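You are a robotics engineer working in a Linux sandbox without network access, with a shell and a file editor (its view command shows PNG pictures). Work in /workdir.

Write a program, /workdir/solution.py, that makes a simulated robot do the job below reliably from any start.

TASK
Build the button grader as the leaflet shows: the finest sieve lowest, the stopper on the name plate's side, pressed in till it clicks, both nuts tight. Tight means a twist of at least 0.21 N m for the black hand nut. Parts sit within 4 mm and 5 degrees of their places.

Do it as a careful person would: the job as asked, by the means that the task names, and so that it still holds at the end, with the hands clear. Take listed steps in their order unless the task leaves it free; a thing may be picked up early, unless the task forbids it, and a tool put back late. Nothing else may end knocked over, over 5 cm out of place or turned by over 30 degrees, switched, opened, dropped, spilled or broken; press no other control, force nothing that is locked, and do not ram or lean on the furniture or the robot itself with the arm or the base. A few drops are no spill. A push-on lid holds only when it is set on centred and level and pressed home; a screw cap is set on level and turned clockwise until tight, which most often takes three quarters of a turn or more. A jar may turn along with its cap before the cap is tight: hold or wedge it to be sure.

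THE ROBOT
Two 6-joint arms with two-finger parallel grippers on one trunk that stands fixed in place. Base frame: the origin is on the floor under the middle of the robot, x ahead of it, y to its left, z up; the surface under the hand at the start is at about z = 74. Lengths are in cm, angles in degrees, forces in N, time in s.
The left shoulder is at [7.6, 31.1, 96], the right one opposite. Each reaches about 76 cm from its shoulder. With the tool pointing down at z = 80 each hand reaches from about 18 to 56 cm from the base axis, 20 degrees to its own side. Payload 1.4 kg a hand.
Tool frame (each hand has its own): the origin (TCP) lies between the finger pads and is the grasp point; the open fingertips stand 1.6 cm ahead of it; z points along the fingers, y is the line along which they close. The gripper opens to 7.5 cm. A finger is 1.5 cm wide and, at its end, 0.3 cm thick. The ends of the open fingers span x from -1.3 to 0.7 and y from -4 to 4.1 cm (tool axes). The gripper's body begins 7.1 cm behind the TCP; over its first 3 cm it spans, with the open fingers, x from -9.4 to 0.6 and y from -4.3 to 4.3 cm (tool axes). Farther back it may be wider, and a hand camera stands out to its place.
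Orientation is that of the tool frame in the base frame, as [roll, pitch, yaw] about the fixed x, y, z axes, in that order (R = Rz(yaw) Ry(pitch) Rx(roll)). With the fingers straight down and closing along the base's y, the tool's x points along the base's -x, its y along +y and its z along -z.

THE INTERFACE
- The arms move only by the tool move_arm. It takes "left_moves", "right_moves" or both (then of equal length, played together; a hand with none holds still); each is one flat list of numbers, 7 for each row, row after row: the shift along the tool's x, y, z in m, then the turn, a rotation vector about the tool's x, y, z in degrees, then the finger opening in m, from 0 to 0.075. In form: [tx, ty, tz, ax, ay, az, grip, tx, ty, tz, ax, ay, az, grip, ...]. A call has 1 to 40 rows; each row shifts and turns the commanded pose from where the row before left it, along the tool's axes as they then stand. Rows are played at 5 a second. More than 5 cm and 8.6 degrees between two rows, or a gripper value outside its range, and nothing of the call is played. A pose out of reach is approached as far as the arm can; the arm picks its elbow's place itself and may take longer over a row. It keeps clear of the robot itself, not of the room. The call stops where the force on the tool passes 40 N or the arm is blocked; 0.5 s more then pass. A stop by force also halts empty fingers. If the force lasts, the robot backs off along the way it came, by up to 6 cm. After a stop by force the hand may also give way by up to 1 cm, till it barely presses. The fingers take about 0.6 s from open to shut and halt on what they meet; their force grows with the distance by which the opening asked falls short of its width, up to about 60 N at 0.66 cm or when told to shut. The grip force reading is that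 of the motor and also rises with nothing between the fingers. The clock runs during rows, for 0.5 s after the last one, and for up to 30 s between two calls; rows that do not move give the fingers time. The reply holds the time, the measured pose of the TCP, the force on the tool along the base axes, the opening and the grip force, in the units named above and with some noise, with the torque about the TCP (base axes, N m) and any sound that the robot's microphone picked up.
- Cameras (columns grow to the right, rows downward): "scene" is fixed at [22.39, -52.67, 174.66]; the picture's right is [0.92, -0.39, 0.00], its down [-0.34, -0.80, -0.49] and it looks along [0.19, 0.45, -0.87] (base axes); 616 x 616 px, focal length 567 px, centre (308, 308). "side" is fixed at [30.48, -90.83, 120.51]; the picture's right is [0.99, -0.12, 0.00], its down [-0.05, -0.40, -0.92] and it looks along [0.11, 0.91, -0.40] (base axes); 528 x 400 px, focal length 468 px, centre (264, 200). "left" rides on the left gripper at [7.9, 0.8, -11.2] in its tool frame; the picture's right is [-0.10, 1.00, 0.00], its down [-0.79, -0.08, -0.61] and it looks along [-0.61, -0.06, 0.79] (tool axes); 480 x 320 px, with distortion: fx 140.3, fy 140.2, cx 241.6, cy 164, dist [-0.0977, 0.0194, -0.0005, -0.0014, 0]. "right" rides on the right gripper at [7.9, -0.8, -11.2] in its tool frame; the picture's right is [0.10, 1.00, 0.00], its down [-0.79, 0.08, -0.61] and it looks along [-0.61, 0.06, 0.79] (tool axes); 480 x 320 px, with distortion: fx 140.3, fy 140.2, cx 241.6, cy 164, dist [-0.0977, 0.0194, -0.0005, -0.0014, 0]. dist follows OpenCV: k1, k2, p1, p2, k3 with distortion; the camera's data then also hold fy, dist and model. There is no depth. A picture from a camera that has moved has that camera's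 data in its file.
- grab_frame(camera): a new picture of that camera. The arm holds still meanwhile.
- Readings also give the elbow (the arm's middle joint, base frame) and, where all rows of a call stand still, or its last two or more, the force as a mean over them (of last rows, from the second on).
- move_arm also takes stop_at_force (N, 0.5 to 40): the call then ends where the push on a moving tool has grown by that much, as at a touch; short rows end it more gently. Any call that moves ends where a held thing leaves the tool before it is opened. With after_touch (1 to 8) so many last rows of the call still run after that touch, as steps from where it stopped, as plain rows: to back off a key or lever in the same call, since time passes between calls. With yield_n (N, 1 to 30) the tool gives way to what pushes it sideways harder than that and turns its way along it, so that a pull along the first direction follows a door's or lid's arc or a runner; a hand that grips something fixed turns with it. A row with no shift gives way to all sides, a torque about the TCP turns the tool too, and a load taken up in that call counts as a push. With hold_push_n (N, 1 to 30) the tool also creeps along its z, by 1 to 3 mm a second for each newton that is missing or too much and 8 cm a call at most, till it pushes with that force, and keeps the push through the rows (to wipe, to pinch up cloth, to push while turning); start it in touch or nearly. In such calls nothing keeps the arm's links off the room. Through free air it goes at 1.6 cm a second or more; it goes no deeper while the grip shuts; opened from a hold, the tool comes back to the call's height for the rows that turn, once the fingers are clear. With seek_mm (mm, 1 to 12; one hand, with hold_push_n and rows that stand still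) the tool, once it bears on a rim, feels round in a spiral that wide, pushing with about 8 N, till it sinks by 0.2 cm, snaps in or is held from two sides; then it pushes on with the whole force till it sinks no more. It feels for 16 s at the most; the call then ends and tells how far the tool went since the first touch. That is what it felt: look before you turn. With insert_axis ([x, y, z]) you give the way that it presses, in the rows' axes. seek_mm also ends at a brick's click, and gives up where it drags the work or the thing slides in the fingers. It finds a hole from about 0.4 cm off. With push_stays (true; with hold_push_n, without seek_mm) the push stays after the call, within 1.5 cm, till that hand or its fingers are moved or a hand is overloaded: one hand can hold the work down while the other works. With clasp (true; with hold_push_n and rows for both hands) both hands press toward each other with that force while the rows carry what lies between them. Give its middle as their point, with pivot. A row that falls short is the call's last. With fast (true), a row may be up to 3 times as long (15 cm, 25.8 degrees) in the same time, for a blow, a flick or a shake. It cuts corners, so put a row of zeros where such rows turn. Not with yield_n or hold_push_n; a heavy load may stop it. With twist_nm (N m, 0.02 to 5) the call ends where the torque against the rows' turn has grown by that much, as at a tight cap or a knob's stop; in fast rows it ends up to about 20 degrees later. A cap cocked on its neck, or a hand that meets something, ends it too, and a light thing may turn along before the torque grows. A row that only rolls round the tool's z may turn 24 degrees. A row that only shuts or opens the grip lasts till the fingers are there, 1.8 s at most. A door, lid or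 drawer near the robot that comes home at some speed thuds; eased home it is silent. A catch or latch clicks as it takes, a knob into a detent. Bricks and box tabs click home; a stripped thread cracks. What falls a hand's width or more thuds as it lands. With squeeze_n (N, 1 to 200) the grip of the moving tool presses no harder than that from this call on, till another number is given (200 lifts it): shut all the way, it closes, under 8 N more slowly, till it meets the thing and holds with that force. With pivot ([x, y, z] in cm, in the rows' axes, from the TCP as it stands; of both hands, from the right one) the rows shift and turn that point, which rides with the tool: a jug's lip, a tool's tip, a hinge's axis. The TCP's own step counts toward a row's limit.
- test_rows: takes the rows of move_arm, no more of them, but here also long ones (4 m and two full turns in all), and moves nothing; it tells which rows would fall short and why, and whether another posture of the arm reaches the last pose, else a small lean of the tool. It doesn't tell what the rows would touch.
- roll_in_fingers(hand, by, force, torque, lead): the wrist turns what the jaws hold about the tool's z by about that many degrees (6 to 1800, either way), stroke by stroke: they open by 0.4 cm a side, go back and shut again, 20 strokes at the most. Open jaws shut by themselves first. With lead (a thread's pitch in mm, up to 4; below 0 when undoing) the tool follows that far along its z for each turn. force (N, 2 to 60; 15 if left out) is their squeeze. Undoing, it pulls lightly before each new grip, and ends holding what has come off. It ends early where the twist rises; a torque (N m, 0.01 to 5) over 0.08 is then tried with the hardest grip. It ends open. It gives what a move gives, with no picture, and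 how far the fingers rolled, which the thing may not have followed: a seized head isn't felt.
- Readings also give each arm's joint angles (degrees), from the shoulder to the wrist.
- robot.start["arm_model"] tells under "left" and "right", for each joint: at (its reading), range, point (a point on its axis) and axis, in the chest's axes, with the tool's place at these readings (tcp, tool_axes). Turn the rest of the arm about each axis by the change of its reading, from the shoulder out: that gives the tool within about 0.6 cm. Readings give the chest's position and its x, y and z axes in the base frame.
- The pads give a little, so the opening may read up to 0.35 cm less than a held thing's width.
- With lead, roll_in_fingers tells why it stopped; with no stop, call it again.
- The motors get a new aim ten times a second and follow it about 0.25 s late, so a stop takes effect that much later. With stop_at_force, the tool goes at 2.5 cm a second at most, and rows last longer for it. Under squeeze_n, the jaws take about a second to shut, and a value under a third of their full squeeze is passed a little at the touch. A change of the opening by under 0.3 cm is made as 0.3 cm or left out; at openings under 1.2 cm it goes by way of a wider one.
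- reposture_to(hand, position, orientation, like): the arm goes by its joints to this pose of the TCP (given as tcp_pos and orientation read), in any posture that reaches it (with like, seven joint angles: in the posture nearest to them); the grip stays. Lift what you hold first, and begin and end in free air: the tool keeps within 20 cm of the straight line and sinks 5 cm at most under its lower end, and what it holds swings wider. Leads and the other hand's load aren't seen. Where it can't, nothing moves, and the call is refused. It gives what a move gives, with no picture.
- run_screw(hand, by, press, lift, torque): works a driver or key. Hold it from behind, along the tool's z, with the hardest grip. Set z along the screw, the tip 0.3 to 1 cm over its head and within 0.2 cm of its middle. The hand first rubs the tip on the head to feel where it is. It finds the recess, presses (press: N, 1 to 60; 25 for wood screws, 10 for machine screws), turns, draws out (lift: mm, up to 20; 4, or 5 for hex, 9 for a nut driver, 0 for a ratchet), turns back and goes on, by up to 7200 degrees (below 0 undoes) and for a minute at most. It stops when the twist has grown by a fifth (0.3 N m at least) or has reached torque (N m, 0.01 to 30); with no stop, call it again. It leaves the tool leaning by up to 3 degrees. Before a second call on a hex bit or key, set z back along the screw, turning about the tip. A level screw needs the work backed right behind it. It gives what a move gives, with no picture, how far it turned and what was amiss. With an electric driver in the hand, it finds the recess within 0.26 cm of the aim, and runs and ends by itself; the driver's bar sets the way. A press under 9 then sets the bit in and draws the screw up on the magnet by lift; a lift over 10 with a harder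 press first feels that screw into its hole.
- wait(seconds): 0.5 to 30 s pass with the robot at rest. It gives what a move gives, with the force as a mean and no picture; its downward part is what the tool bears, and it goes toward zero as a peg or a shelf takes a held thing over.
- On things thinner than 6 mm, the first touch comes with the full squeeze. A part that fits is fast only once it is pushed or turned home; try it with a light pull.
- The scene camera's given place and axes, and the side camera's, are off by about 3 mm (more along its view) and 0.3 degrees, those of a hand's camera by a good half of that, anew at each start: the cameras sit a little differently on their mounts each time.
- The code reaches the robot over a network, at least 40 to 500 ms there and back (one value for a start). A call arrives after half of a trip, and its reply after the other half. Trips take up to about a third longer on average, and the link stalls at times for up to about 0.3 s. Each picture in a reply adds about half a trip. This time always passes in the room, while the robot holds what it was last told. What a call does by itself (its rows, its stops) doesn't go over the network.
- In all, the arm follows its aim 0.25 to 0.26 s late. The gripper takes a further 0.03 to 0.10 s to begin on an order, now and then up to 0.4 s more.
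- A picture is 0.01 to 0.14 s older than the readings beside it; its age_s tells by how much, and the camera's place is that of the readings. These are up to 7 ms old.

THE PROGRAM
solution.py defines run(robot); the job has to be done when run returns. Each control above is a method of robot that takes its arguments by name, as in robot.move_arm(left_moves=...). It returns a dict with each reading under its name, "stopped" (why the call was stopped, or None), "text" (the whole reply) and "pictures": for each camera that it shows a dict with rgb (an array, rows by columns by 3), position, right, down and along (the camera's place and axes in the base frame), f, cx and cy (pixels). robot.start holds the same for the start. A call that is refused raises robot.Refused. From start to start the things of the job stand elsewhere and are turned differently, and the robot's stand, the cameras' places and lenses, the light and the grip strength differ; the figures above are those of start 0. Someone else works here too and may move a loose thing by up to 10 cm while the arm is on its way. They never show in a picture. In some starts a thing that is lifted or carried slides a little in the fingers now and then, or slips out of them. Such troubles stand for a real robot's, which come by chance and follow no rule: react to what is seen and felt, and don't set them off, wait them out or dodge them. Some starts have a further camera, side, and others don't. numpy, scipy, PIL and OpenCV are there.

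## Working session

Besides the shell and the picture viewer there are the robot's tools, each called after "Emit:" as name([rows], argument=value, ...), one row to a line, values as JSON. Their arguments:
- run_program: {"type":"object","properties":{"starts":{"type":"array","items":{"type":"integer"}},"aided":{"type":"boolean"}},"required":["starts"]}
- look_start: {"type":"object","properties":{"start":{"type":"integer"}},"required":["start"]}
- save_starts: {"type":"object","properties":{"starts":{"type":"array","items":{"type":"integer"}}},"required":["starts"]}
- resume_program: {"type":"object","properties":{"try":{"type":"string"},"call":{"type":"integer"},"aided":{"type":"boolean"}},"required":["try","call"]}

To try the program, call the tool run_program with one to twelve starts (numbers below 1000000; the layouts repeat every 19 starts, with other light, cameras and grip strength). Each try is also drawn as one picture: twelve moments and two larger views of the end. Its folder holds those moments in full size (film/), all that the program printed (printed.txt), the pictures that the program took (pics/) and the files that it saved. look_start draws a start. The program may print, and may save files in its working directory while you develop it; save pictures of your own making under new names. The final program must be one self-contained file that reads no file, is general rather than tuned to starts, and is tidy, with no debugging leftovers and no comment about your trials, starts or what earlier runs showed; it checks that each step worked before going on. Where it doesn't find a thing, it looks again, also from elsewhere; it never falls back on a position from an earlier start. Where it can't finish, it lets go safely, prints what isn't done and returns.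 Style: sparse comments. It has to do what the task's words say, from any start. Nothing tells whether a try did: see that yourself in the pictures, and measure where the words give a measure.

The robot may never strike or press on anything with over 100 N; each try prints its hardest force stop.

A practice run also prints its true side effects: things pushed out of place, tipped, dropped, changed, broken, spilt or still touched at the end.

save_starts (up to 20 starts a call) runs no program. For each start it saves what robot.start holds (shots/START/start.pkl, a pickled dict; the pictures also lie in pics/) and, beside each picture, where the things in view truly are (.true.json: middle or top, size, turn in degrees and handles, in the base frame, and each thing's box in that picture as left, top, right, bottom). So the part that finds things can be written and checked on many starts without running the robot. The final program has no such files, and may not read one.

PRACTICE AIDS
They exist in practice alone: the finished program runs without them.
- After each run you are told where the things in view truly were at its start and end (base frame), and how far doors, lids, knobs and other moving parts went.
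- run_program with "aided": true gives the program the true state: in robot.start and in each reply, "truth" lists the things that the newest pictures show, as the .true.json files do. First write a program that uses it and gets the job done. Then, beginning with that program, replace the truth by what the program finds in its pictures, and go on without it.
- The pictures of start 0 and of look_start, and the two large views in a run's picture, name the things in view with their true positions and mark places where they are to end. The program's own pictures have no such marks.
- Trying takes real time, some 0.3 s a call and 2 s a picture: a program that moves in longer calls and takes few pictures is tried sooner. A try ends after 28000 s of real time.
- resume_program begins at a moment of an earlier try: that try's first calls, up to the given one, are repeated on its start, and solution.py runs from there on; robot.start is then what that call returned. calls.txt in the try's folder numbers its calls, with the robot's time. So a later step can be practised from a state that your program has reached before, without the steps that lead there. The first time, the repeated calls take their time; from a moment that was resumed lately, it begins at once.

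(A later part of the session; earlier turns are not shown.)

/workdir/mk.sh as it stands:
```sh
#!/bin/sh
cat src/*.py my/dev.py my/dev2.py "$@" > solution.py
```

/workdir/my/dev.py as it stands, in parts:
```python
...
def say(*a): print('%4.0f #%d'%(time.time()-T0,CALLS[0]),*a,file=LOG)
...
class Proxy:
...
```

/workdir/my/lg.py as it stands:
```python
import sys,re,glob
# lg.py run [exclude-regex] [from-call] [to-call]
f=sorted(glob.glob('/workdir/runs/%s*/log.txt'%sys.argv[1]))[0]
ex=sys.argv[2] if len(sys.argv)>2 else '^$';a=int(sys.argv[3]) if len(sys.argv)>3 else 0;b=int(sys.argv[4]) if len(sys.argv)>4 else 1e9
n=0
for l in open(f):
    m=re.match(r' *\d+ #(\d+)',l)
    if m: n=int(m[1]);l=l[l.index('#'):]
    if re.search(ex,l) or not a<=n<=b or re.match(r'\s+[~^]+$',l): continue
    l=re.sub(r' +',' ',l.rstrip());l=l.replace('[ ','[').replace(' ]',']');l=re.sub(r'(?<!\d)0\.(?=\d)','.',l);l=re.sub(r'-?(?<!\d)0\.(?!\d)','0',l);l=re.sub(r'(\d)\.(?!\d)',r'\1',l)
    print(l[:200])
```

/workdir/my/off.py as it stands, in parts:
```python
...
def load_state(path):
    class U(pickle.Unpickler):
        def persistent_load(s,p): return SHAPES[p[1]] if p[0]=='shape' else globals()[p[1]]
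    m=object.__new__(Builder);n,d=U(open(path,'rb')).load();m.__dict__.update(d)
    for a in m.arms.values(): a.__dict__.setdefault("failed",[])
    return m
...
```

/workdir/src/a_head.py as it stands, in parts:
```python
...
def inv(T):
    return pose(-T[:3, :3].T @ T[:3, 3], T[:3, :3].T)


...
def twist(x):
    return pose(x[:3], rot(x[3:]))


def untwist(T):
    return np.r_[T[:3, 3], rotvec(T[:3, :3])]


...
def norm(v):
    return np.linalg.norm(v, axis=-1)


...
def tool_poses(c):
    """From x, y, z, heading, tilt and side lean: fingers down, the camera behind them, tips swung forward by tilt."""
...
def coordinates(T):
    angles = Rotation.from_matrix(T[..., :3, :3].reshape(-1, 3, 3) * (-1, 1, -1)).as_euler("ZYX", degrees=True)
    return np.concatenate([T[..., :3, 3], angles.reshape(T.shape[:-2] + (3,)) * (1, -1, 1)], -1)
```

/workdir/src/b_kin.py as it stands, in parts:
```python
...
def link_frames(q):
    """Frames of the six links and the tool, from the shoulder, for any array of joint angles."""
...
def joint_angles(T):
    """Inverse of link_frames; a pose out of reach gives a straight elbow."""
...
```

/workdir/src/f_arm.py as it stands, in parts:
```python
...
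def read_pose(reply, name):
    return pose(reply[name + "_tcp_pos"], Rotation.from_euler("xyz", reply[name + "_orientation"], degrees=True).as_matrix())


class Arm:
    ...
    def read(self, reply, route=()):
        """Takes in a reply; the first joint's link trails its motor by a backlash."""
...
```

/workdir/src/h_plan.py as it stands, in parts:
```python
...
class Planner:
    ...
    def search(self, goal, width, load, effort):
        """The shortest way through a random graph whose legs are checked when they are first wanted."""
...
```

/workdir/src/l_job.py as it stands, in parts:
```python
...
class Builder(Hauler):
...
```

View /tmp/a.png

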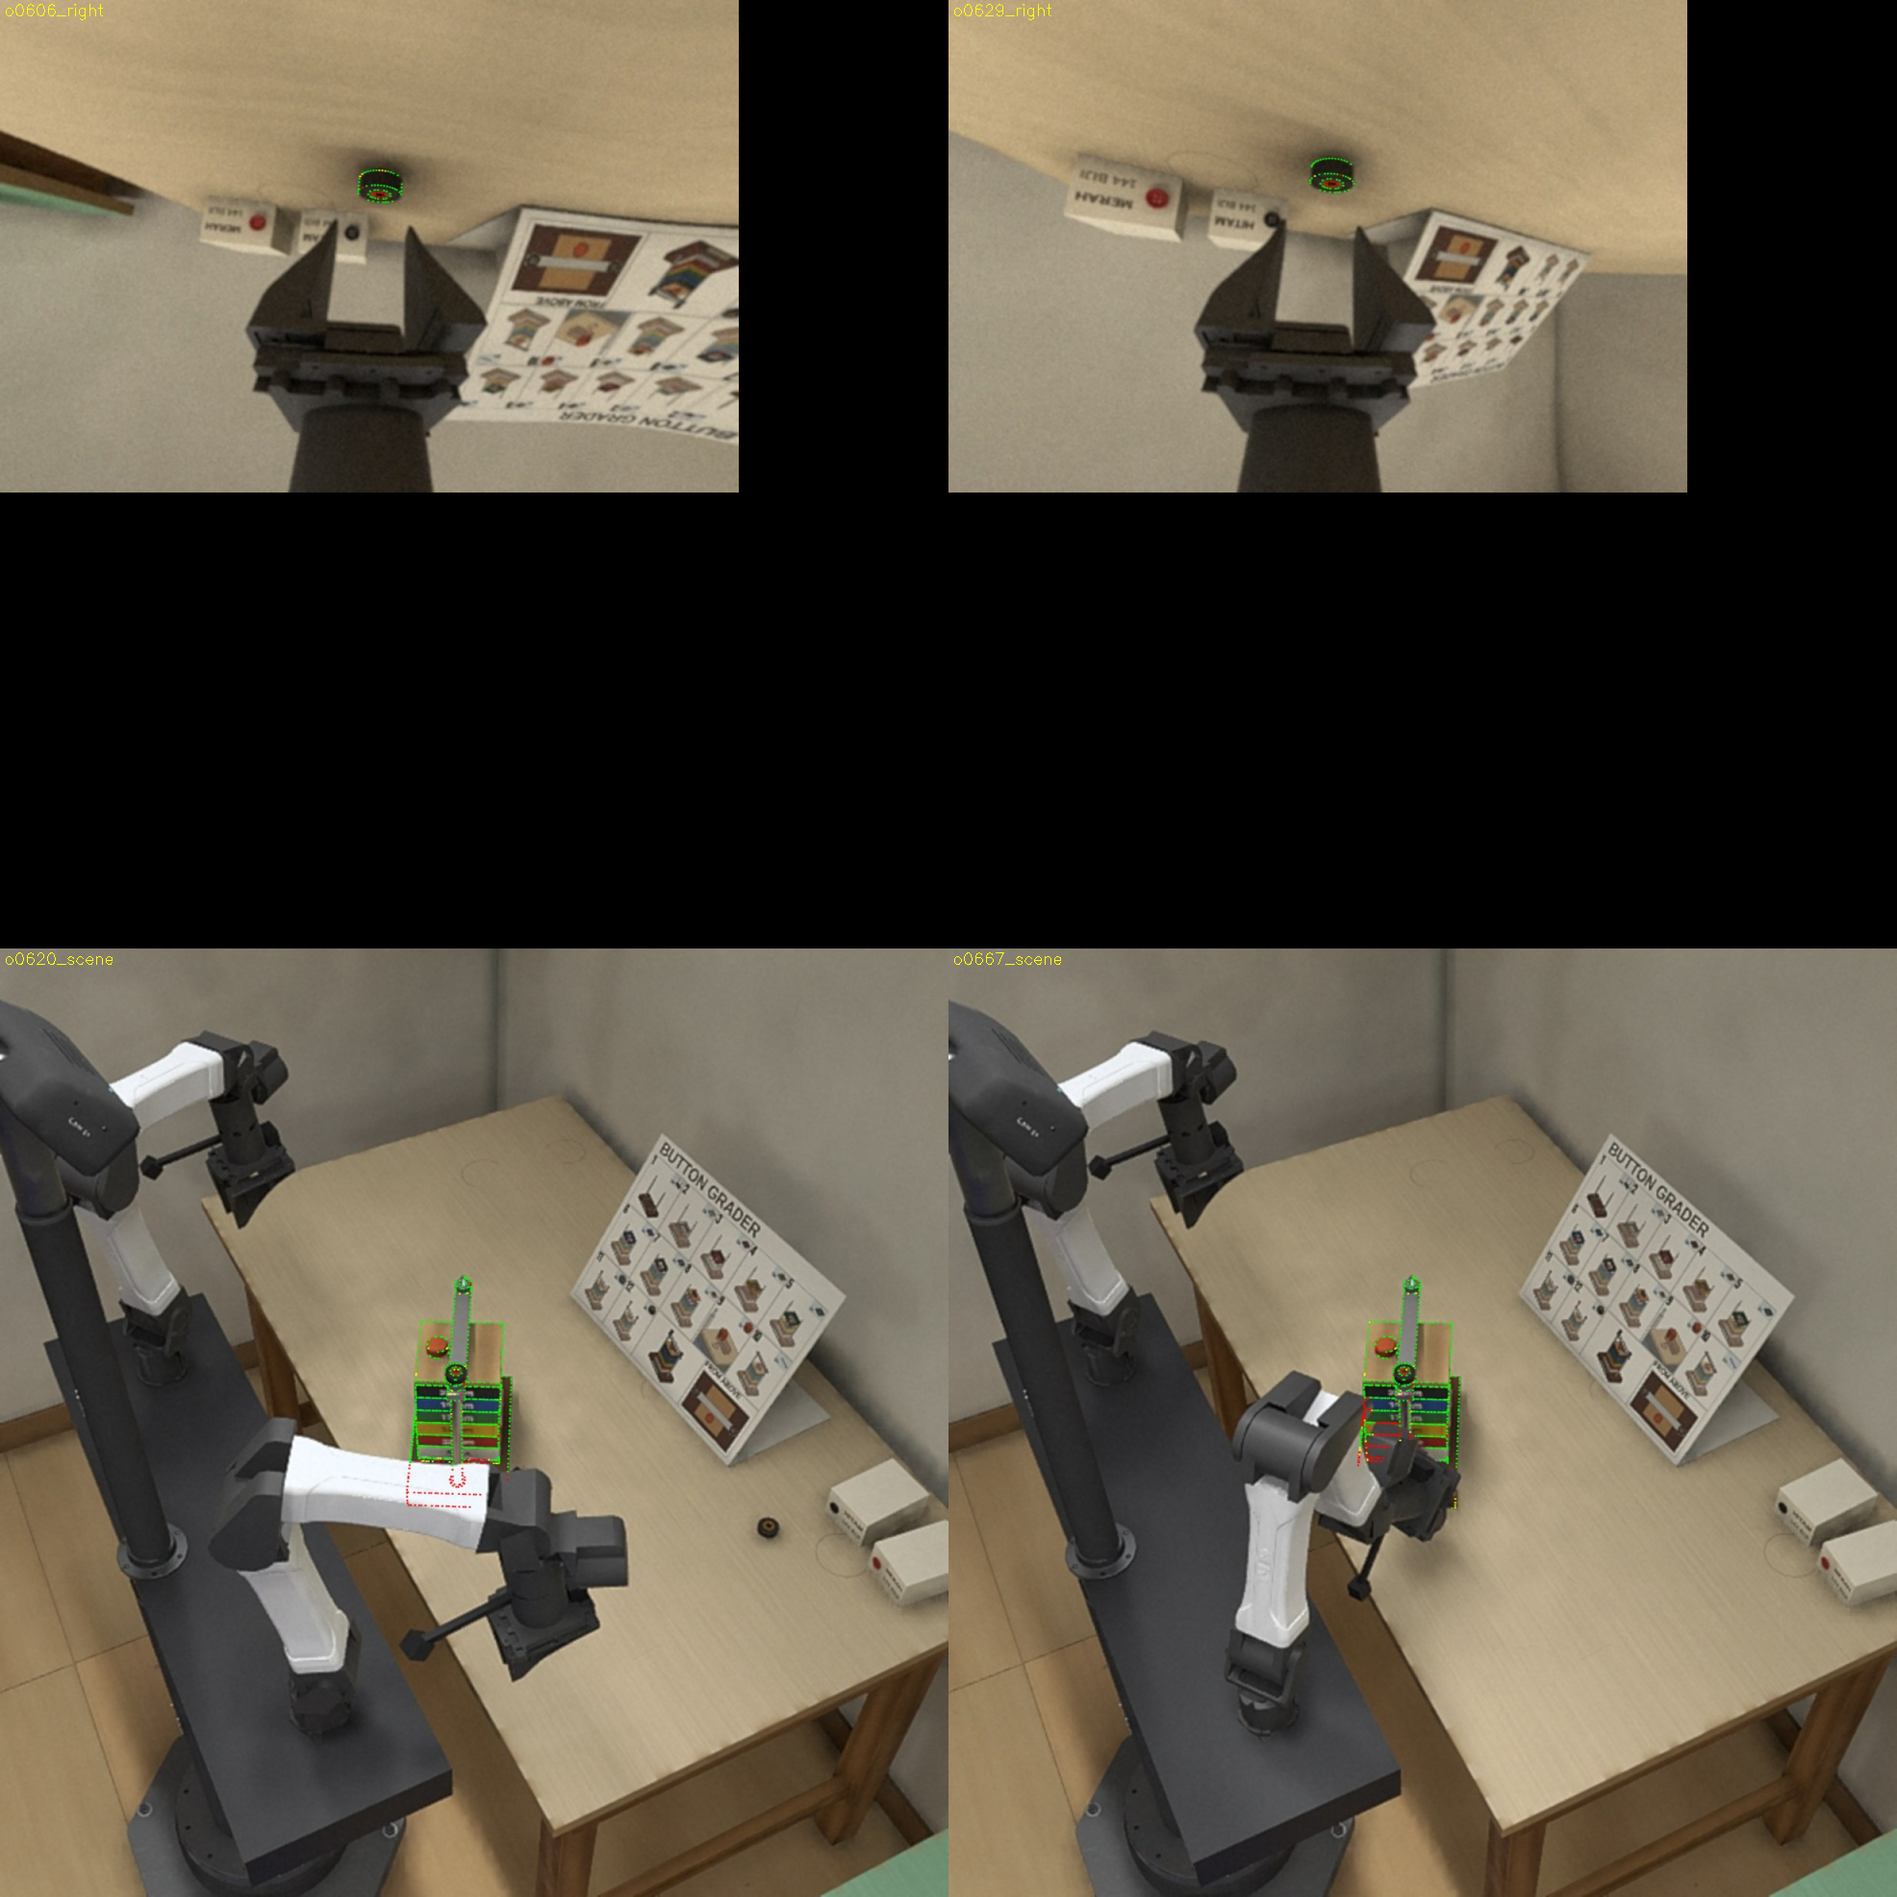

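```bash
cd /workdir && cat > my/t10.py <<'E'
import glob,re,sys,numpy as np
for f in sorted(glob.glob('/workdir/runs/0[34]*/log.txt')):
    last=''
    for l in open(f):
        if re.search(r' (pick|set_down|enter|nest|pulls|==)',l): last=l.strip()[:70]
        m=re.search(r'#(\d+) +reach (\d+) err \[(.*?)\] lead \[(.*?)\]',l)
        if m:
            e=np.array(m[3].split(),float)
            if np.linalg.norm(e)>0.55: print(f.split('/')[-2],m[1],m[2],e,'lead',m[4],'|',last)
E
python3 my/t10.py | cut -c1-200 | tail -40
cat > my/t9.py <<'E'
exec(open('/workdir/my/off.py').read())
for s in ('rec613','rec637'):
    m=load_state('/workdir/runs/041_start24/%s.pkl'%s);a=m.arms['right']
    print('read',coordinates(a.origin@link_frames(a.linkage.q)[-1]),'cmd',coordinates(a.command),a.pushing,a.lag,a.torque)
E
python3 my/t9.py
```

```text
030_start1 688 6 [-0.11 -6.4   7.35] lead  3.29  3.14  4.61 -3.51  1.25  3.15 | 1513 #679 pick nut [ 20.7 -25.7   0. ] right 0.2 0
030_start1 695 6 [-2.72 -7.39  8.41] lead  3.29  5.96  7.38 -4.01  2.16  3.15 | 1513 #679 pick nut [ 20.7 -25.7   0. ] right 0.2 0
030_start1 709 6 [-0.01 -5.04  0.69] lead  7.47  7.32 10.13 -7.3   0.12  7.29 | 1538 #701 pick nut [ 20.6 -25.7   0. ] right 0.2 0
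030_start1 729 6 [ 0.37 -7.58  6.71] lead 13.33  9.09 15.22 -8.61 -2.21 11.57 | 1577 #721 pick nut [ 20.6 -25.6   0. ] right 0.3 0
030_start1 736 6 [ 0.8  -7.31  7.4 ] lead  15.81  11.83  17.98 -11.07  -2.11  14.02 | 1577 #721 pick nut [ 20.6 -25.6   0. ] right 0.3 0
030_start1 750 6 [-0.58 -7.79  7.42] lead  20.18  15.64  22.71 -15.54  -3.61  13.17 | 1595 #742 pick nut [ 20.5 -25.6   0. ] right 0.3 0
030_start1 757 6 [-3.76 -7.58 11.67] lead  22.99  18.49  25.5  -18.34  -6.02  10.37 | 1595 #742 pick nut [ 20.5 -25.6   0. ] right 0.3 0
030_start1 772 7 [-5.06 -6.47 14.62] lead  26.76  18.88  29.82 -21.91  -8.44   6.6  | 1614 #763 pick nut [ 20.5 -25.6   0. ] right 0.3 0
030_start12 277 6 [ 0.55 -0.21  1.66] lead -0.03  1.24  1.83 -0.59  0.1  -0.28 | 723 #264 pick stopper [65.   2.7 -0. ] left 8.7 40
030_start12 299 6 [ 0.46 -0.18  1.55] lead -0.03  1.59  2.21 -0.59 -0.02 -0.04 | 768 #286 pick stopper [65.   2.7  0. ] left 9.0 40
030_start12 319 6 [ 0.78 -0.35  1.73] lead -0.23  2.23  2.2  -0.56 -0.08 -0.25 | 803 #308 pick stopper [65.   2.7  0. ] left 9.0 40
030_start12 340 6 [ 0.52 -0.21  1.53] lead -0.23  1.17  1.91 -0.68 -0.09 -0.19 | 843 #328 pick stopper [65.   2.8 -0. ] left 9.5 40
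030_start12 363 6 [ 0.58 -0.24  1.76] lead -0.23  1.69  1.75 -0.53  0.1  -0.05 | 881 #349 pick stopper [65.   2.8  0. ] left 9.9 40
030_start4 229 5 [ 0.69 -0.53  0.54] lead  0.67 -0.01  1.08 -1.01 -0.17  0.25 | 548 #220 nest
030_start4 233 2 [ 0.46 -0.39  0.21] lead  0.67 -0.01  1.17 -0.93 -0.17  0.21 | 548 #220 nest
030_start4 783 5 [ 0.07 -0.26 -0.5 ] lead -0.05 -0.4  -0.26 -0.8   0.86  0.98 | 1620 #737 enter
030_start6 62 5 [ 0.42 -0.19  0.48] lead -0.   -0.22  0.47 -0.4   0.01  0.09 | 188 #40 nest
030_start9 493 6 [ 2.32 -8.13  8.07] lead  0.4   0.83 -4.08 -1.53  1.65  0.29 | 1202 #485 pick buffer [ 20.8 -14.9   0. ] right 0.5 0
030_start9 500 6 [ 3.18 -5.89  6.87] lead  3.26  3.8  -6.41 -4.72  2.01  3.15 | 1202 #485 pick buffer [ 20.8 -14.9   0. ] right 0.5 0
030_start9 514 6 [ 3.44 -3.04  5.11] lead   7.76   8.35  -8.37 -10.41   1.47   7.29 | 1227 #506 pick buffer [ 20.8 -15.   -0. ] right 0.4 0
030_start9 521 6 [ 2.63 -1.71  3.57] lead  10.89  11.55  -8.37 -12.24   1.49   7.13 | 1227 #506 pick buffer [ 20.8 -15.   -0. ] right 0.4 0
030_start9 535 6 [-0.88 -1.89  1.39] lead  15.8   16.46  -7.23 -12.98   1.82   6.42 | 1251 #527 pick buffer [ 20.8 -15.   -0. ] right 0.5 0
032_start5 412 5 [ 0.34 -0.13  0.44] lead  0.01 -0.32 -0.69  0.29  0.04 -0.07 | 1195 #404 nest
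032_start5 478 6 [1.15 0.25 0.02] lead  0.12  0.99 -2.22  2.5   0.3   0.41 | 1462 #470 pulls [[1.0, -4.0, 0.0], [-1.0, -7.0, -4.0], [-1.0, -7.0, -4
032_start6 370 6 [0.08 0.09 1.2 ] lead  0.05  1.91  1.85 -1.55 -0.12 -0.03 | 1201 #357 pick lid [  44.7   -6.9 -176.2] right 0.2 (10, 180, 0)
033_start16 107 6 [-0.34  0.1   0.98] lead -0.23  2.5   0.5  -0.46 -0.97 -0.28 | 160 #94 pick white [60.9 34.1 27.2] left 6.7 (10, 1, -3)
033_start16 197 5 [ 0.02  0.04 -0.65] lead -0.22 -0.38  0.32 -0.13  0.21  0.07 | 209 #131 nest
034_start1 131 5 [0.28 0.16 0.52] lead -0.19 -0.09  1.1  -0.62  0.04  0.02 | 286 #123 nest
034_start11 111 5 [0.3  0.23 0.4 ] lead -0.01  0.31 -1.38  1.06 -0.22 -0.   | 168 #72 nest
034_start4 636 6 [-0.81 -0.96 -0.76] lead -0.2   1.96 -1.95  1.97 -0.6   1.06 | 1379 #626 set_down [36.  12.6 68.2]
041_start24 148 6 [0.27 0.08 0.58] lead -0.13  0.74  0.16  0.96 -0.03 -0.15 | 299 #137 pick white [76.9 48.2 50. ] left 17.1 (50, 1, -3)
041_start24 605 6 [0.53 0.03 0.79] lead -0.52 -1.73  2.42 -1.88 -0.6   0.58 | 1082 #597 pick nut [ 73.2 -26.2   0. ] right 6.4 45
041_start24 612 6 [0.77 0.02 1.41] lead -0.52 -1.75  2.5  -1.98 -0.55  0.54 | 1082 #597 pick nut [ 73.2 -26.2   0. ] right 6.4 45
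041_start24 628 6 [0.94 0.04 1.4 ] lead -0.67 -2.1   2.5  -2.5  -0.23  0.64 | 1099 #620 pick nut [ 73.5 -26.5  -0. ] right 10.7 45
041_start24 635 6 [0.88 0.03 1.1 ] lead -0.67 -2.46  2.5  -2.5  -0.23  0.61 | 1099 #620 pick nut [ 73.5 -26.5  -0. ] right 10.7 45
041_start24 652 6 [0.55 0.04 0.85] lead -0.67 -2.07  2.5  -1.88 -0.58  0.71 | 1119 #644 pick nut [ 73.4 -26.6  40. ] right 11.7 50
041_start24 659 6 [0.74 0.13 0.87] lead -0.67 -2.23  2.5  -2.14 -0.7   0.71 | 1119 #644 pick nut [ 73.4 -26.6  40. ] right 11.7 50
041_start25 61 5 [ 0.46 -0.19  0.25] lead  0.04 -0.26 -0.42  0.1   0.01 -0.18 | 83 #40 nest
041_start28 158 5 [0.32 0.36 0.37] lead  0.05  0.69 -0.49  0.42  0.03  0.02 | 285 #137 nest
read [ 72.91 -25.23  78.65   1.52  50.2   -0.1 ] cmd [ 72.16 -26.09  77.75   0.31  49.23  -0.44] [0. 0. 0. 0. 0. 0.] [-0.52 -1.02  3.57 -1.55 -0.83  0.49] [0.02 0.01 0.02]
read [ 73.25 -25.18  78.47  24.53  51.    -3.7 ] cmd [ 72.47 -26.06  78.21  22.96  50.51  -3.26] [0. 0. 0. 0. 0. 0.] [-0.67 -2.6   5.59 -2.53 -0.38  0.43] [-0.03  0.14 -0.07]
```

```bash
cd /workdir && cat > my/r5.py <<'E'
def run(robot):
    m=Builder(Proxy(robot));a=m.arms['right']
    def show(tag):
        r=m.robot.wait(seconds=0.5)
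        cq=joint_angles(inv(a.origin)@a.command)
        say(tag,'cmd',coordinates(a.command),'d',coordinates(read_pose(r,'right'))-coordinates(a.command),'q',a.linkage.q,'lag',a.lag,'robot',r['right_joint angles'],'lead',*a.lead.T)
    def go(c,tag):
        T=tool_poses(np.array(c,float));n=int(max(norm(untwist(inv(a.command)@T)[:3])/2.5,norm(untwist(inv(a.command)@T)[3:])/5))+1;rows=[]
        for left in range(n,0,-1):
            s=untwist(inv(a.command)@T)/left;rows+=[*(s[:3]/100),*s[3:],0.05];a.command=a.command@twist(s)
        r=m.robot.move_arm(right_moves=[float(x) for x in rows]+[0]*6+[0.05]);a.read(r);show(tag)
    go((30,-28,100,0,10,0),'start')
    go((50,-28,95,0,40,0),'')
    for x in (60,66,69,71,72,73,74,73,72,71,70,69,67,65,67,69,71,73): go((x,-26,81,0,49,0),'x')
    for z in (82,83,84,85,84,83,82,81,80): go((73,-26,z,0,49,0),'z')
    for _ in range(3): go((73,-26,80,0,49,0),'stay')
E
./mk.sh my/r5.py
```

```text
(no output)
```

Emit:
run_program(starts=[24], aided=true)

```text
start 24: the program ran to its end; ended at 72 s after 64 calls; force stops 0; side effects: none; picture: runs/042_start24/film.png
truly, at the start (base frame, cm): grader base middle [53.3, 16.7, 86.4], turned -91.0 degrees; white catch pan middle [76.0, 49.1, 75.5], turned -130.0 degrees; red sieve middle [62.6, -5.5, 75.5], turned -106.0 degrees; yellow sieve middle [39.1, 39.1, 75.5], turned -96.0 degrees; green sieve middle [47.2, -30.4, 75.5], turned -161.0 degrees; blue sieve middle [38.5, 56.5, 75.5], turned 172.0 degrees; black sieve middle [36.1, -12.6, 75.5], turned -1.0 degrees; wooden lid middle [60.1, 39.3, 75.5], turned -85.0 degrees; cross bar middle [35.5, 18.2, 74.6], turned -81.0 degrees; rubber buffer middle [30.8, -23.2, 74.5], turned -87.0 degrees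; rubber buffer middle [38.4, -0.6, 74.5], turned -131.0 degrees; orange stopper middle [50.7, -1.0, 75.1], turned -151.0 degrees; black hand nut middle [72.9, -25.2, 74.8], turned 9.0 degrees; black hand nut middle [51.5, -15.6, 74.8], turned -37.0 degrees
truly, at the end (base frame, cm): grader base middle [53.3, 16.7, 86.4], turned -91.0 degrees; white catch pan middle [76.0, 49.1, 75.5], turned -130.0 degrees; red sieve middle [62.6, -5.5, 75.5], turned -106.0 degrees; yellow sieve middle [39.1, 39.1, 75.5], turned -96.0 degrees; green sieve middle [47.2, -30.4, 75.5], turned -161.0 degrees; blue sieve middle [38.5, 56.5, 75.5], turned 172.0 degrees; black sieve middle [36.1, -12.6, 75.5], turned -1.0 degrees; wooden lid middle [60.1, 39.3, 75.5], turned -85.0 degrees; cross bar middle [35.5, 18.2, 74.6], turned -81.0 degrees; rubber buffer middle [30.8, -23.2, 74.5], turned -87.0 degrees; rubber buffer middle [38.4, -0.6, 74.5], turned -131.0 degrees; orange stopper middle [50.7, -1.0, 75.1], turned -151.0 degrees; black hand nut middle [72.9, -25.2, 74.8], turned 9.0 degrees; black hand nut middle [51.5, -15.6, 74.8], turned -37.0 degrees; black button box middle [88.0, -29.0, 76.5], turned -87.0 degrees; red button box middle [87.0, -40.0, 76.5], turned -96.0 degrees
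```

```bash
cd /workdir && python3 my/lg.py 042_start24 'TEXT' | sed 's/lead.*//' | cut -c1-200; grep TEXT runs/042_start24/log.txt | cut -c10-200 | sort | uniq -c | head
```

```text
#2 start cmd [30 -28 100 0 10 0] d [-.21 .06 .15 -.1 -.4 -.3] q [5.04 -6.3 104.74 72.02 -1.12 4.89] lag [-.54 .02 .32 -.77 .34 -.46] robot [4.8, -6.3, .0, 104.7, 72.1, 91.1, 4.9] 
#4 cmd [50 -28 95 0 40 0] d [-.59 .28 -.11 0 -1 .5] q [3.56 11.27 105.23 24.52 -1.62 2.62] lag [-.44 .51 -.42 -1.07 -.38 -.23] robot [3.4, 11.3, .0, 105.1, 24.6, 91.7, 2.7] 
#6 x cmd [60 -26 81 0 49 0] d [-.47 -.17 .3 .2 -.8 .1] q [4.69 39.9 102.21 -10.21 -3.38 3.12] lag [.46 1.07 -.52 -1.32 -.51 .27] robot [4.9, 39.9, .0, 102.2, -10.2, 93.4, 3.1] 
#8 x cmd [66 -26 81 0 49 0] d [0 .16 .67 -.1 .7 .1] q [4.69 51.02 81.25 -1.88 -3.57 3.12] lag [-.15 1.01 -.73 .41 .14 -.14] robot [4.7, 51.0, .0, 81.2, -1.8, 93.5, 3.1] 
#10 x cmd [69 -26 81 0 49 0] d [.05 .26 .7 -.2 .8 .1] q [4.69 57.78 68.09 4.42 -3.55 3.09] lag [-.41 1 -.76 .55 .32 -.28] robot [4.6, 57.8, .0, 68.1, 4.4, 93.5, 3.1] 
#12 x cmd [71 -26 81 0 49 0] d [.03 .36 .71 -.2 .8 .1] q [4.69 63.1 57.73 9.46 -3.51 3.06] lag [-.56 1.16 -1.23 .86 .39 -.34] robot [4.5, 63.2, .0, 57.5, 9.6, 93.5, 3.0] 
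#14 x cmd [72 -26 81 0 49 0] d [.06 .39 .72 -.2 .8 .1] q [4.66 66.47 50.94 12.88 -3.48 3.03] lag [-.6 1.07 -.98 .68 .41 -.36] robot [4.5, 66.5, .0, 50.8, 12.9, 93.5, 3.0] 
#16 x cmd [73 -26 81 0 49 0] d [.1 .35 .6 -.3 .8 .1] q [4.56 70.64 43.18 16.87 -3.45 3.05] lag [-.57 .88 -1.17 .67 .44 -.43] robot [4.4, 70.7, .0, 42.8, 16.9, 93.4, 3.0] 
#18 x cmd [74 -26 81 0 49 0] d [.19 .43 1.03 -.4 1.2 .2] q [4.54 75.25 32.88 21.36 -3.48 3.03] lag [-.62 1.86 -2.13 1.86 .52 -.45] robot [4.3, 75.5, .0, 32.4, 22.1, 93.4, 3.0] 
#20 x cmd [73 -26 81 0 49 0] d [-.6 .29 -1.69 -.1 -1.9 -.2] q [4.54 73.18 41.6 18.72 -3.48 3.01] lag [-.55 -1.67 .41 -1.18 .47 -.39] robot [4.4, 72.9, .0, 42.0, 18.1, 93.5, 3.0] 
#22 x cmd [72 -26 81 0 49 0] d [-.19 .24 -.69 -.2 -.7 -.1] q [4.54 68.23 49.75 13.82 -3.52 3.05] lag [-.48 -.69 .22 -.26 .45 -.38] robot [4.4, 68.2, .0, 49.8, 13.8, 93.5, 3.0] 
#24 x cmd [71 -26 81 0 49 0] d [-.38 .23 -1.19 -.1 -1.5 -.2] q [4.54 65.51 55.9 11.19 -3.55 3.08] lag [-.41 -1.25 .61 -.88 .43 -.36] robot [4.4, 65.4, .0, 56.1, 11.1, 93.5, 3.0] 
#26 x cmd [70 -26 81 0 49 0] d [-.25 .18 -.93 -.1 -1.3 -.1] q [4.54 62.49 61.48 8.32 -3.46 3.05] lag [-.33 -1.11 .72 -.83 .29 -.29] robot [4.4, 62.5, .0, 61.4, 8.4, 93.5, 3.1] 
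#28 x cmd [69 -26 81 0 49 0] d [-.34 .13 -.93 -.1 -1.3 -.1] q [4.54 59.66 67.01 5.73 -3.48 3.08] lag [-.25 -.88 .32 -.75 .25 -.27] robot [4.5, 59.7, .0, 67.0, 5.7, 93.5, 3.1] 
#30 x cmd [67 -26 81 0 49 0] d [-.33 .07 -.93 0 -1.3 -.1] q [4.54 55.07 76.09 1.24 -3.47 3.08] lag [-.09 -.93 .32 -.7 .11 -.15] robot [4.6, 55.0, .0, 76.2, 1.2, 93.5, 3.1] 
#32 x cmd [65 -26 81 0 49 0] d [-.26 -.04 -.88 .1 -1.1 -.1] q [4.54 50.94 84.18 -2.94 -3.44 3.02] lag [.09 -.93 .24 -.41 -.06 .02] robot [4.6, 50.9, .0, 84.2, -2.9, 93.5, 3.1] 
#34 x cmd [67 -26 81 0 49 0] d [.18 .05 .93 -.3 1.4 .2] q [4.54 52.94 77.35 -.6 -3.51 3.08] lag [-.09 1.21 -.94 1.13 .15 -.15] robot [4.5, 52.9, .0, 77.4, -.7, 93.5, 3.1] 
#36 x cmd [69 -26 81 0 49 0] d [.05 .11 .58 -.3 .8 .1] q [4.54 57.89 68.2 4.2 -3.53 3.07] lag [-.25 .89 -.87 .77 .29 -.26] robot [4.4, 57.9, .0, 68.2, 4.2, 93.5, 3.0] 
#38 x cmd [71 -26 81 0 49 0] d [.16 .21 .7 -.3 .9 .1] q [4.54 63.39 57.04 9.86 -3.49 3.04] lag [-.41 .87 -.54 .46 .37 -.32] robot [4.4, 63.5, .0, 56.9, 9.9, 93.4, 3.0] 
#40 x cmd [73 -26 81 0 49 0] d [.08 .29 .63 -.3 .7 .1] q [4.5 70.56 43.76 16.77 -3.41 2.97] lag [-.51 .96 -1.75 .78 .4 -.35] robot [4.3, 70.5, .0, 43.0, 16.8, 93.4, 3.0] 
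#42 z cmd [73 -26 82 0 49 0] d [.08 .27 .28 -.3 .6 .1] q [4.48 70.27 41.94 18.27 -3.4 2.98] lag [-.49 .52 -.77 .84 .39 -.36] robot [4.3, 70.3, .0, 41.8, 18.4, 93.4, 3.0] 
#44 z cmd [73 -26 83 0 49 0] d [-.07 .24 -.24 -.3 0 0] q [4.46 70.04 40.94 20.11 -3.38 2.94] lag [-.47 .13 -.83 .68 .37 -.32] robot [4.3, 70.1, .0, 40.9, 20.1, 93.4, 3.0] 
#46 z cmd [73 -26 84 0 49 0] d [-.1 .25 -.4 -.3 -.1 0] q [4.46 69.59 39.87 21.73 -3.38 2.95] lag [-.47 .09 -1.07 .86 .37 -.33] robot [4.3, 69.7, .0, 39.5, 22.0, 93.4, 3.0] 
#48 z cmd [73 -26 85 0 49 0] d [.1 .26 .15 -.3 .5 .1] q [4.45 69.1 37.66 23.83 -3.38 2.97] lag [-.46 .24 -.46 .7 .37 -.35] robot [4.3, 69.2, .0, 37.4, 24.0, 93.4, 3.0] 
#50 z cmd [73 -26 84 0 49 0] d [.17 .22 .72 -.3 .5 .1] q [4.42 69.63 37.53 23.42 -3.35 2.95] lag [-.43 .05 1.26 -.83 .34 -.33] robot [4.3, 69.6, .0, 37.5, 23.5, 93.4, 3.0] 
#52 z cmd [73 -26 83 0 49 0] d [-.15 .26 .09 -.2 -.4 -.1] q [4.42 70.05 40 21.44 -3.51 3.01] lag [-.43 .12 .1 -.65 .5 -.39] robot [4.3, 70.0, .0, 40.0, 21.4, 93.4, 3.0] 
#54 z cmd [73 -26 82 0 49 0] d [.05 .23 .54 -.3 .3 0] q [4.42 70.4 40.84 19.55 -3.47 2.99] lag [-.43 .39 .33 -.44 .46 -.37] robot [4.3, 70.4, .0, 40.9, 19.5, 93.4, 3.0] 
#56 z cmd [73 -26 81 0 49 0] d [.17 .22 1.1 -.3 .6 .1] q [4.41 70.68 41.55 18.15 -3.35 2.93] lag [-.42 .83 .46 -.61 .34 -.31] robot [4.2, 70.8, .0, 41.4, 18.3, 93.4, 3.0] 
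#58 z cmd [73 -26 80 0 49 0] d [.18 .2 1.09 -.3 .6 .1] q [4.41 71.6 42.03 16.87 -3.49 2.98] lag [-.42 .75 .63 -.8 .48 -.36] robot [4.2, 71.7, .0, 41.8, 17.0, 93.4, 2.9] 
#60 stay cmd [73 -26 80 0 49 0] d [.2 .19 1.07 -.3 .6 .1] q [4.39 71.57 42.09 16.83 -3.33 2.93] lag [-.4 .77 .57 -.76 .32 -.31] robot [4.2, 71.7, .0, 41.8, 17.0, 93.4, 2.9] 
#62 stay cmd [73 -26 80 0 49 0] d [.23 .19 1.06 -.3 .6 .1] q [4.38 71.8 41.65 17.03 -3.32 2.92] lag [-.39 .54 1.01 -.97 .31 -.3] robot [4.2, 71.7, .0, 41.8, 16.9, 93.4, 2.9] 
#64 stay cmd [73 -26 80 0 49 0] d [.22 .18 1.03 -.3 .6 .1] q [4.38 71.77 41.76 16.94 -3.32 2.92] lag [-.39 .57 .9 -.87 .31 -.3] robot [4.2, 71.8, .0, 41.8, 16.9, 93.4, 2.9] 
```

```bash
cd /workdir && cat > my/r5.py <<'E'
def run(robot):
    m=Builder(Proxy(robot));a=m.arms['right']
    def show(tag):
        r=m.robot.wait(seconds=0.5)
        say(tag,'cmd',coordinates(a.command),'d',coordinates(read_pose(r,'right'))-coordinates(a.command),'lag',a.lag)
        return r
    def go(c,tag,**k):
        T=tool_poses(np.array(c,float));n=int(max(norm(untwist(inv(a.command)@T)[:3])/2.5,norm(untwist(inv(a.command)@T)[3:])/5))+1;rows=[]
        for left in range(n,0,-1):
            s=untwist(inv(a.command)@T)/left;rows+=[*(s[:3]/100),*s[3:],0.05];a.command=a.command@twist(s)
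        r=m.robot.move_arm(right_moves=[float(x) for x in rows]+[0]*6+[0.05],**k);a.read(r);return show(tag)
    def probe():
        for d in (1,-1):
            go((60-3*d,-26+3*d,85+2*d,5*d,45+3*d,4*d),'pre');go((60,-26,85,0,45,0),'probe')
    go((30,-38,100,0,10,0),'start');probe()
    for k in range(2):
        r=go((24,-42,100,-5,8,0),'rest')
        a.command=a.command@twist(np.array([0.5,0,0,0,0,3.]))
        r=go((24,-42,100,-5,8,0),'spoilt')
        T=tool_poses(np.array((24,-42,100,-5,8,0.))) if k else read_pose(r,'right')
        r=m.robot.reposture_to(hand='right',position=T[:3,3].tolist(),orientation=Rotation.from_matrix(T[:3,:3]).as_euler('xyz',degrees=True).tolist(),**({'like':list(r['right_joint angles'])} if k==0 else {}))
        say(r['text'])
        a.command=T;a.read(r);show('after');probe()
E
./mk.sh my/r5.py
```

```text
(no output)
```

Emit:
run_program(starts=[24], aided=true)

```text
start 24: the program ran to its end; ended at 59 s after 38 calls; force stops 0; side effects: none; picture: runs/043_start24/film.png
truly, at the start (base frame, cm): grader base middle [53.3, 16.7, 86.4], turned -91.0 degrees; white catch pan middle [76.0, 49.1, 75.5], turned -130.0 degrees; red sieve middle [62.6, -5.5, 75.5], turned -106.0 degrees; yellow sieve middle [39.1, 39.1, 75.5], turned -96.0 degrees; green sieve middle [47.2, -30.4, 75.5], turned -161.0 degrees; blue sieve middle [38.5, 56.5, 75.5], turned 172.0 degrees; black sieve middle [36.1, -12.6, 75.5], turned -1.0 degrees; wooden lid middle [60.1, 39.3, 75.5], turned -85.0 degrees; cross bar middle [35.5, 18.2, 74.6], turned -81.0 degrees; rubber buffer middle [30.8, -23.2, 74.5], turned -87.0 degrees; rubber buffer middle [38.4, -0.6, 74.5], turned -131.0 degrees; orange stopper middle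 [50.7, -1.0, 75.1], turned -151.0 degrees; black hand nut middle [72.9, -25.2, 74.8], turned 9.0 degrees; black hand nut middle [51.5, -15.6, 74.8], turned -37.0 degrees
truly, at the end (base frame, cm): grader base middle [53.3, 16.7, 86.4], turned -91.0 degrees; white catch pan middle [76.0, 49.1, 75.5], turned -130.0 degrees; red sieve middle [62.6, -5.5, 75.5], turned -106.0 degrees; yellow sieve middle [39.1, 39.1, 75.5], turned -96.0 degrees; green sieve middle [47.2, -30.4, 75.5], turned -161.0 degrees; blue sieve middle [38.5, 56.5, 75.5], turned 172.0 degrees; black sieve middle [36.1, -12.6, 75.5], turned -1.0 degrees; wooden lid middle [60.1, 39.3, 75.5], turned -85.0 degrees; cross bar middle [35.5, 18.2, 74.6], turned -81.0 degrees; rubber buffer middle [30.8, -23.2, 74.5], turned -87.0 degrees; rubber buffer middle [38.4, -0.6, 74.5], turned -131.0 degrees; orange stopper middle [50.7, -1.0, 75.1], turned -151.0 degrees; black hand nut middle [72.9, -25.2, 74.8], turned 9.0 degrees; black hand nut middle [51.5, -15.6, 74.8], turned -37.0 degrees; black button box middle [88.0, -29.0, 76.5], turned -87.0 degrees; red button box middle [87.0, -40.0, 76.5], turned -96.0 degrees
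```

```bash
cd /workdir && python3 my/lg.py 043_start24 'pre' | cut -c1-200; cat runs/043_start24/printed.txt | tail -5; grep -B1 -A1 repost runs/043_start24/calls.txt
```

```text
#2 start cmd [30 -38 100 0 10 0] d [-.38 -.03 -.01 -.1 -.3 -.4] lag [-.18 .62 -.61 -.18 .49 -.09]
#6 probe cmd [60 -26 85 0 45 0] d [-.01 .26 .44 .4 .7 .5] lag [-.28 .77 -.66 .63 -.67 .25]
#10 probe cmd [60 -26 85 0 45 0] d [-.03 -.4 -.76 -.6 -1.2 -.3] lag [.48 -1.25 .95 -.93 .46 -.22]
#12 rest cmd [24 -42 100 -5 8 0] d [-.06 .16 -.33 -.1 -.7 .4] lag [-.42 -.37 -.51 .09 -.01 -.29]
#14 spoilt cmd [24 -42 100 -5 8 0] d [.22 .03 -.04 2 -.2 -.1] lag [-.43 -.42 .25 -.04 .01 1.39]
#15 clock: 24.2
left_tcp_pos: [25.82, 47.04, 97.28]
left_orientation: [179.5, .2, -179.9]
left_contact_force: [-.6, .5, -.3]
left_torque: [.02, -.01, -.01]
left_gripper_width: 7.51
left_grasp_force: .1
left_joint angles: [-35.0, 4.8, .0, 101.2, 73.5, 90.3, -34.9]
left_elbow: [9.5, 32.39, 122.31]
right_tcp_pos: [24.2, -42.0, 99.96]
right_orientation: [-179.9, 7.8, 176.9]
right_contact_force: [.2, -.3, .3]
right_torque: [-.04, -.02, .0]
right_gripper_width: 4.99
right_grasp_force: .1
right_joint angles: [-30.8, -9.6, .0, 108.0, 74.6, 86.5, -27.4]
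right_elbow: [3.9, -28.8, 122.0]
chest position: [-.01, -.01, 95.99]
chest axes: [[1.0, .0, .0], [.0, 1.0, .0], [.0, .0, 1.0]]
#16 after cmd [24.22 -41.97 99.96 -3 7.8 -.1] d [-.02 -.02 0 -.1 0 0] lag [.19 0 0 0 0 0]
#20 probe cmd [60 -26 85 0 45 0] d [-.14 .35 .54 .4 .9 .5] lag [-.41 1.15 -1.11 .8 -.57 .17]
#24 probe cmd [60 -26 85 0 45 0] d [-.24 -.32 -.61 -.9 -1 0] lag [.43 -.59 .04 -.48 .39 -.53]
#26 rest cmd [24 -42 100 -5 8 0] d [-.01 .19 -.48 -.3 -.6 .6] lag [-.35 -.42 -.78 .42 -.22 -.42]
#28 spoilt cmd [24 -42 100 -5 8 0] d [.27 .04 -.17 2.1 0 0] lag [-.39 -.36 -.12 .37 -.19 1.52]
#29 clock: 45.6
left_tcp_pos: [25.82, 47.04, 97.28]
left_orientation: [179.5, .2, -179.9]
left_contact_force: [.6, .1, .3]
left_torque: [.0, -.03, -.03]
left_gripper_width: 7.51
left_grasp_force: .1
left_joint angles: [-35.0, 4.8, .0, 101.2, 73.5, 90.3, -34.9]
left_elbow: [9.5, 32.39, 122.31]
right_tcp_pos: [24.17, -41.99, 99.85]
right_orientation: [179.8, 7.9, 175.6]
right_contact_force: [.8, -.8, -1.0]
right_torque: [-.01, -.05, .08]
right_gripper_width: 4.99
right_grasp_force: .2
right_joint angles: [-31.1, -9.6, .0, 108.3, 74.3, 86.2, -26.5]
right_elbow: [3.89, -28.82, 122.0]
chest position: [-.01, -.01, 95.99]
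chest axes: [[1.0, .0, .0], [.0, 1.0, .0], [.0, .0, 1.0]]
#30 after cmd [24 -42 100 -5 8 0] d [.18 .01 -.15 .6 -.1 .2] lag [-.37 -.42 .01 .21 -.19 .42]
#34 probe cmd [60 -26 85 0 45 0] d [.14 .16 .52 .8 .7 .4] lag [-.1 .58 -.14 .31 -.99 .66]
#38 probe cmd [60 -26 85 0 45 0] d [-.17 -.33 -.79 -.7 -1.1 -.4] lag [.34 -.96 .37 -.57 .77 -.53]
14 23.4 s wait
15 24.2 s reposture_to
16 25.3 s wait
--
28 44.8 s wait
29 45.6 s reposture_to
30 46.6 s wait
```

```bash
cd /workdir && cat my/t4.py | head -40; python3 my/t4.py 041 | cut -c1-220 | tail -80
```

```text
import re,glob,numpy as np,collections
np.set_printoptions(precision=2,suppress=True,linewidth=200)
num=lambda s:np.array([float(x) for x in s.split()])
import sys
res=collections.defaultdict(list);err=collections.defaultdict(list)
for f in sorted(sum([glob.glob('runs/%s_*/log.txt'%r) for r in sys.argv[1:]],[])):
    on=False
    for l in open(f):
        if re.search(r'\d enter$',l): on=True;w=0;n=0
        m=re.search(r'#(\d+) +sight (\w+) \[(.*?)\] rel \[(.*?)\] TRUE \[(.*?)\] (\S+) (\S+) hand \[(.*?)\]',l)
        if on and m:
            k=m[2];n+=1
            if n==2: err[k].append(np.hypot(*(num(m[4])[:2]-num(m[5])[:2])))
        if on and 'wiggle' in l: w+=1
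        if on and ('entered' in l or 'TROUBLE' in l): on=False;res[k].append(w if 'entered' in l else 9)
for k in res: print(k,np.bincount(res[k]),'err pct 50/80/95/max',np.percentile(err[k],[50,80,95,100]))
stopper [6 5 0 0 1 0 0 0 0 1] err pct 50/80/95/max [0.05 0.11 0.23 0.26]
bar [4 7 0 0 1] err pct 50/80/95/max [0.06 0.14 0.17 0.19]
buffer [12  9  3  0  0  0  0  0  0  1] err pct 50/80/95/max [0.16 0.21 0.25 0.33]
nut [18  6] err pct 50/80/95/max [0.13 0.21 0.32 0.34]
```

```bash
cd /workdir && python3 my/lg.py 041_start36 'STATE' 318 381 | cut -c1-170
```

```text
#318 reach 1 err [.17 .02 .09] lead [.22 -.19 .07 -.33 -.13 -.05] [.33 .74 .45 .39 .34 .21]
#319 sight stopper [48 41] rel [-31.42 -4.98 -.06 .27 -.16 12.58] TRUE [-31.24 -5.16 .09] 59.0 0
#320 reach 1 err [-.05 -.01 .03] lead [.22 -.09 -.07 -.21 -.13 -.05] [.33 .75 .44 .38 .34 .21]
#322 width 2.69
#323 sight stopper [31 26] rel [-31.45 -5.03 -.04 .26 -.15 12.58] TRUE [-31.34 -5.18 .09] 59.0 0
#325 sight stopper [32 31] rel [-31.45 -5.11 4.06 -.61 -.39 12.58] TRUE [-31.31 -5.28 4.19] 59.0 0 hand [-.09 -.13 0 -.48 -.01 -.12]
#325 enter
#328 sight stopper [45 33] rel [-.01 -3.46 20.85 -.41 -.25 -.22] TRUE [.04 -3.28 20.89] 46.0 0 hand [-.07 -.12 .05 -.84 -.23 -.12]
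#332 reach 4 err [.07 .04 -.03] lead [.22 0 .39 -.75 -.12 .04] [.33 .34 .36 .2 .39 .22]
#333 sight stopper [25 18] rel [-.02 -3.06 20.12 .49 .43 .58] TRUE [.05 -2.86 20.19] 47.0 2 hand [-.07 -.12 .06 -1.15 -.1 -.12]
#335 sight stopper [22 17] rel [.25 -3.17 19.68 .43 -.01 -.31] TRUE [.38 -2.99 19.69] 46.0 2 hand [-.07 -.13 .06 -1.3 -.21 -.12]
#335 wiggle
#337 sight stopper [21 17] rel [.42 -3.1 19.65 -.98 -.9 .04] TRUE [.48 -2.97 19.69] 47.0 0 hand [-.07 -.13 .06 -1.42 -.19 -.12]
#341 reach 3 err [-.01 .04 -.03] lead [.22 .05 .64 -.57 -.12 .04] [.33 .36 .42 .19 .39 .22]
#343 sight stopper [35 27] rel [.12 -2.82 20.13 0 .27 -.02] TRUE [.2 -2.62 20.19] 47.0 2 hand [-.07 -.13 .06 -1.53 -.09 -.12]
#344 reach 1 err [.03 .08 0] lead [.22 .05 .64 -.57 -.09 -.13] [.33 .36 .42 .19 .38 .26]
#346 sight stopper [36 28] rel [.01 -2.95 20.16 -.5 .5 -.16] TRUE [.14 -2.84 20.19] 46.0 1 hand [-.07 -.12 .06 -1.58 -.17 -.12]
#348 sight stopper [20 14] rel [.16 -3.02 19.67 -.44 .41 -.89] TRUE [.24 -2.82 19.69] 46.0 1 hand [-.07 -.12 .06 -1.63 -.14 -.12]
#348 wiggle
#350 sight stopper [21 15] rel [.21 -3.12 19.66 -.91 -.66 .04] TRUE [.29 -3.01 19.69] 47.0 1 hand [-.07 -.12 .06 -1.66 -.13 -.12]
#356 reach 5 err [.08 .19 .11] lead [.22 -.74 1.56 -1.06 -.06 -.07] [.33 .33 .25 .26 .37 .29]
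#358 sight stopper [41 33] rel [.08 -3.21 20.29 -.37 1.16 .61] TRUE [.19 -3.04 20.29] 47.0 2 hand [-.08 -.12 .05 -1.75 -.19 -.12]
#360 sight stopper [23 17] rel [.45 -3.38 19.68 -.3 .61 -.84] TRUE [.55 -3.26 19.69] 46.0 2 hand [-.07 -.12 .06 -1.74 -.2 -.12]
#360 wiggle
#362 sight stopper [22 15] rel [.05 -3.22 19.68 -.66 -.45 .11] TRUE [.19 -3.04 19.69] 47.0 1 hand [-.07 -.12 .06 -1.71 -.27 -.12]
#368 reach 5 err [0 -.04 -.21] lead [.22 -1.16 1.14 -.74 .02 -.2] [.33 .44 .25 .19 .41 .26]
#370 sight stopper [29 22] rel [-.03 -2.68 19.9 .68 -.66 -1.11] TRUE [.08 -2.55 19.89] 46.0 2 hand [-.07 -.12 .06 -1.8 -.2 -.12]
#375 reach 5 err [-.04 -.06 .11] lead [.22 -1.16 1.19 -.52 -.03 -.17] [.33 .44 .25 .19 .36 .28]
#377 sight stopper [40 31] rel [-.13 -2.7 20.26 .57 -.17 1.14] TRUE [-.02 -2.57 20.29] 48.0 2 hand [-.07 -.12 .07 -1.71 -.28 -.12]
#379 sight stopper [20 14] rel [-.14 -2.71 19.8 .56 -.38 -1] TRUE [-.02 -2.57 19.79] 46.0 2 hand [-.07 -.12 .07 -1.73 -.24 -.12]
#379 wiggle
#381 sight stopper [20 17] rel [.04 -2.81 19.6 -.62 -.23 .13] TRUE [.1 -2.65 19.59] 47.0 1 hand [-.07 -.13 .06 -1.85 -.12 -.12]
```

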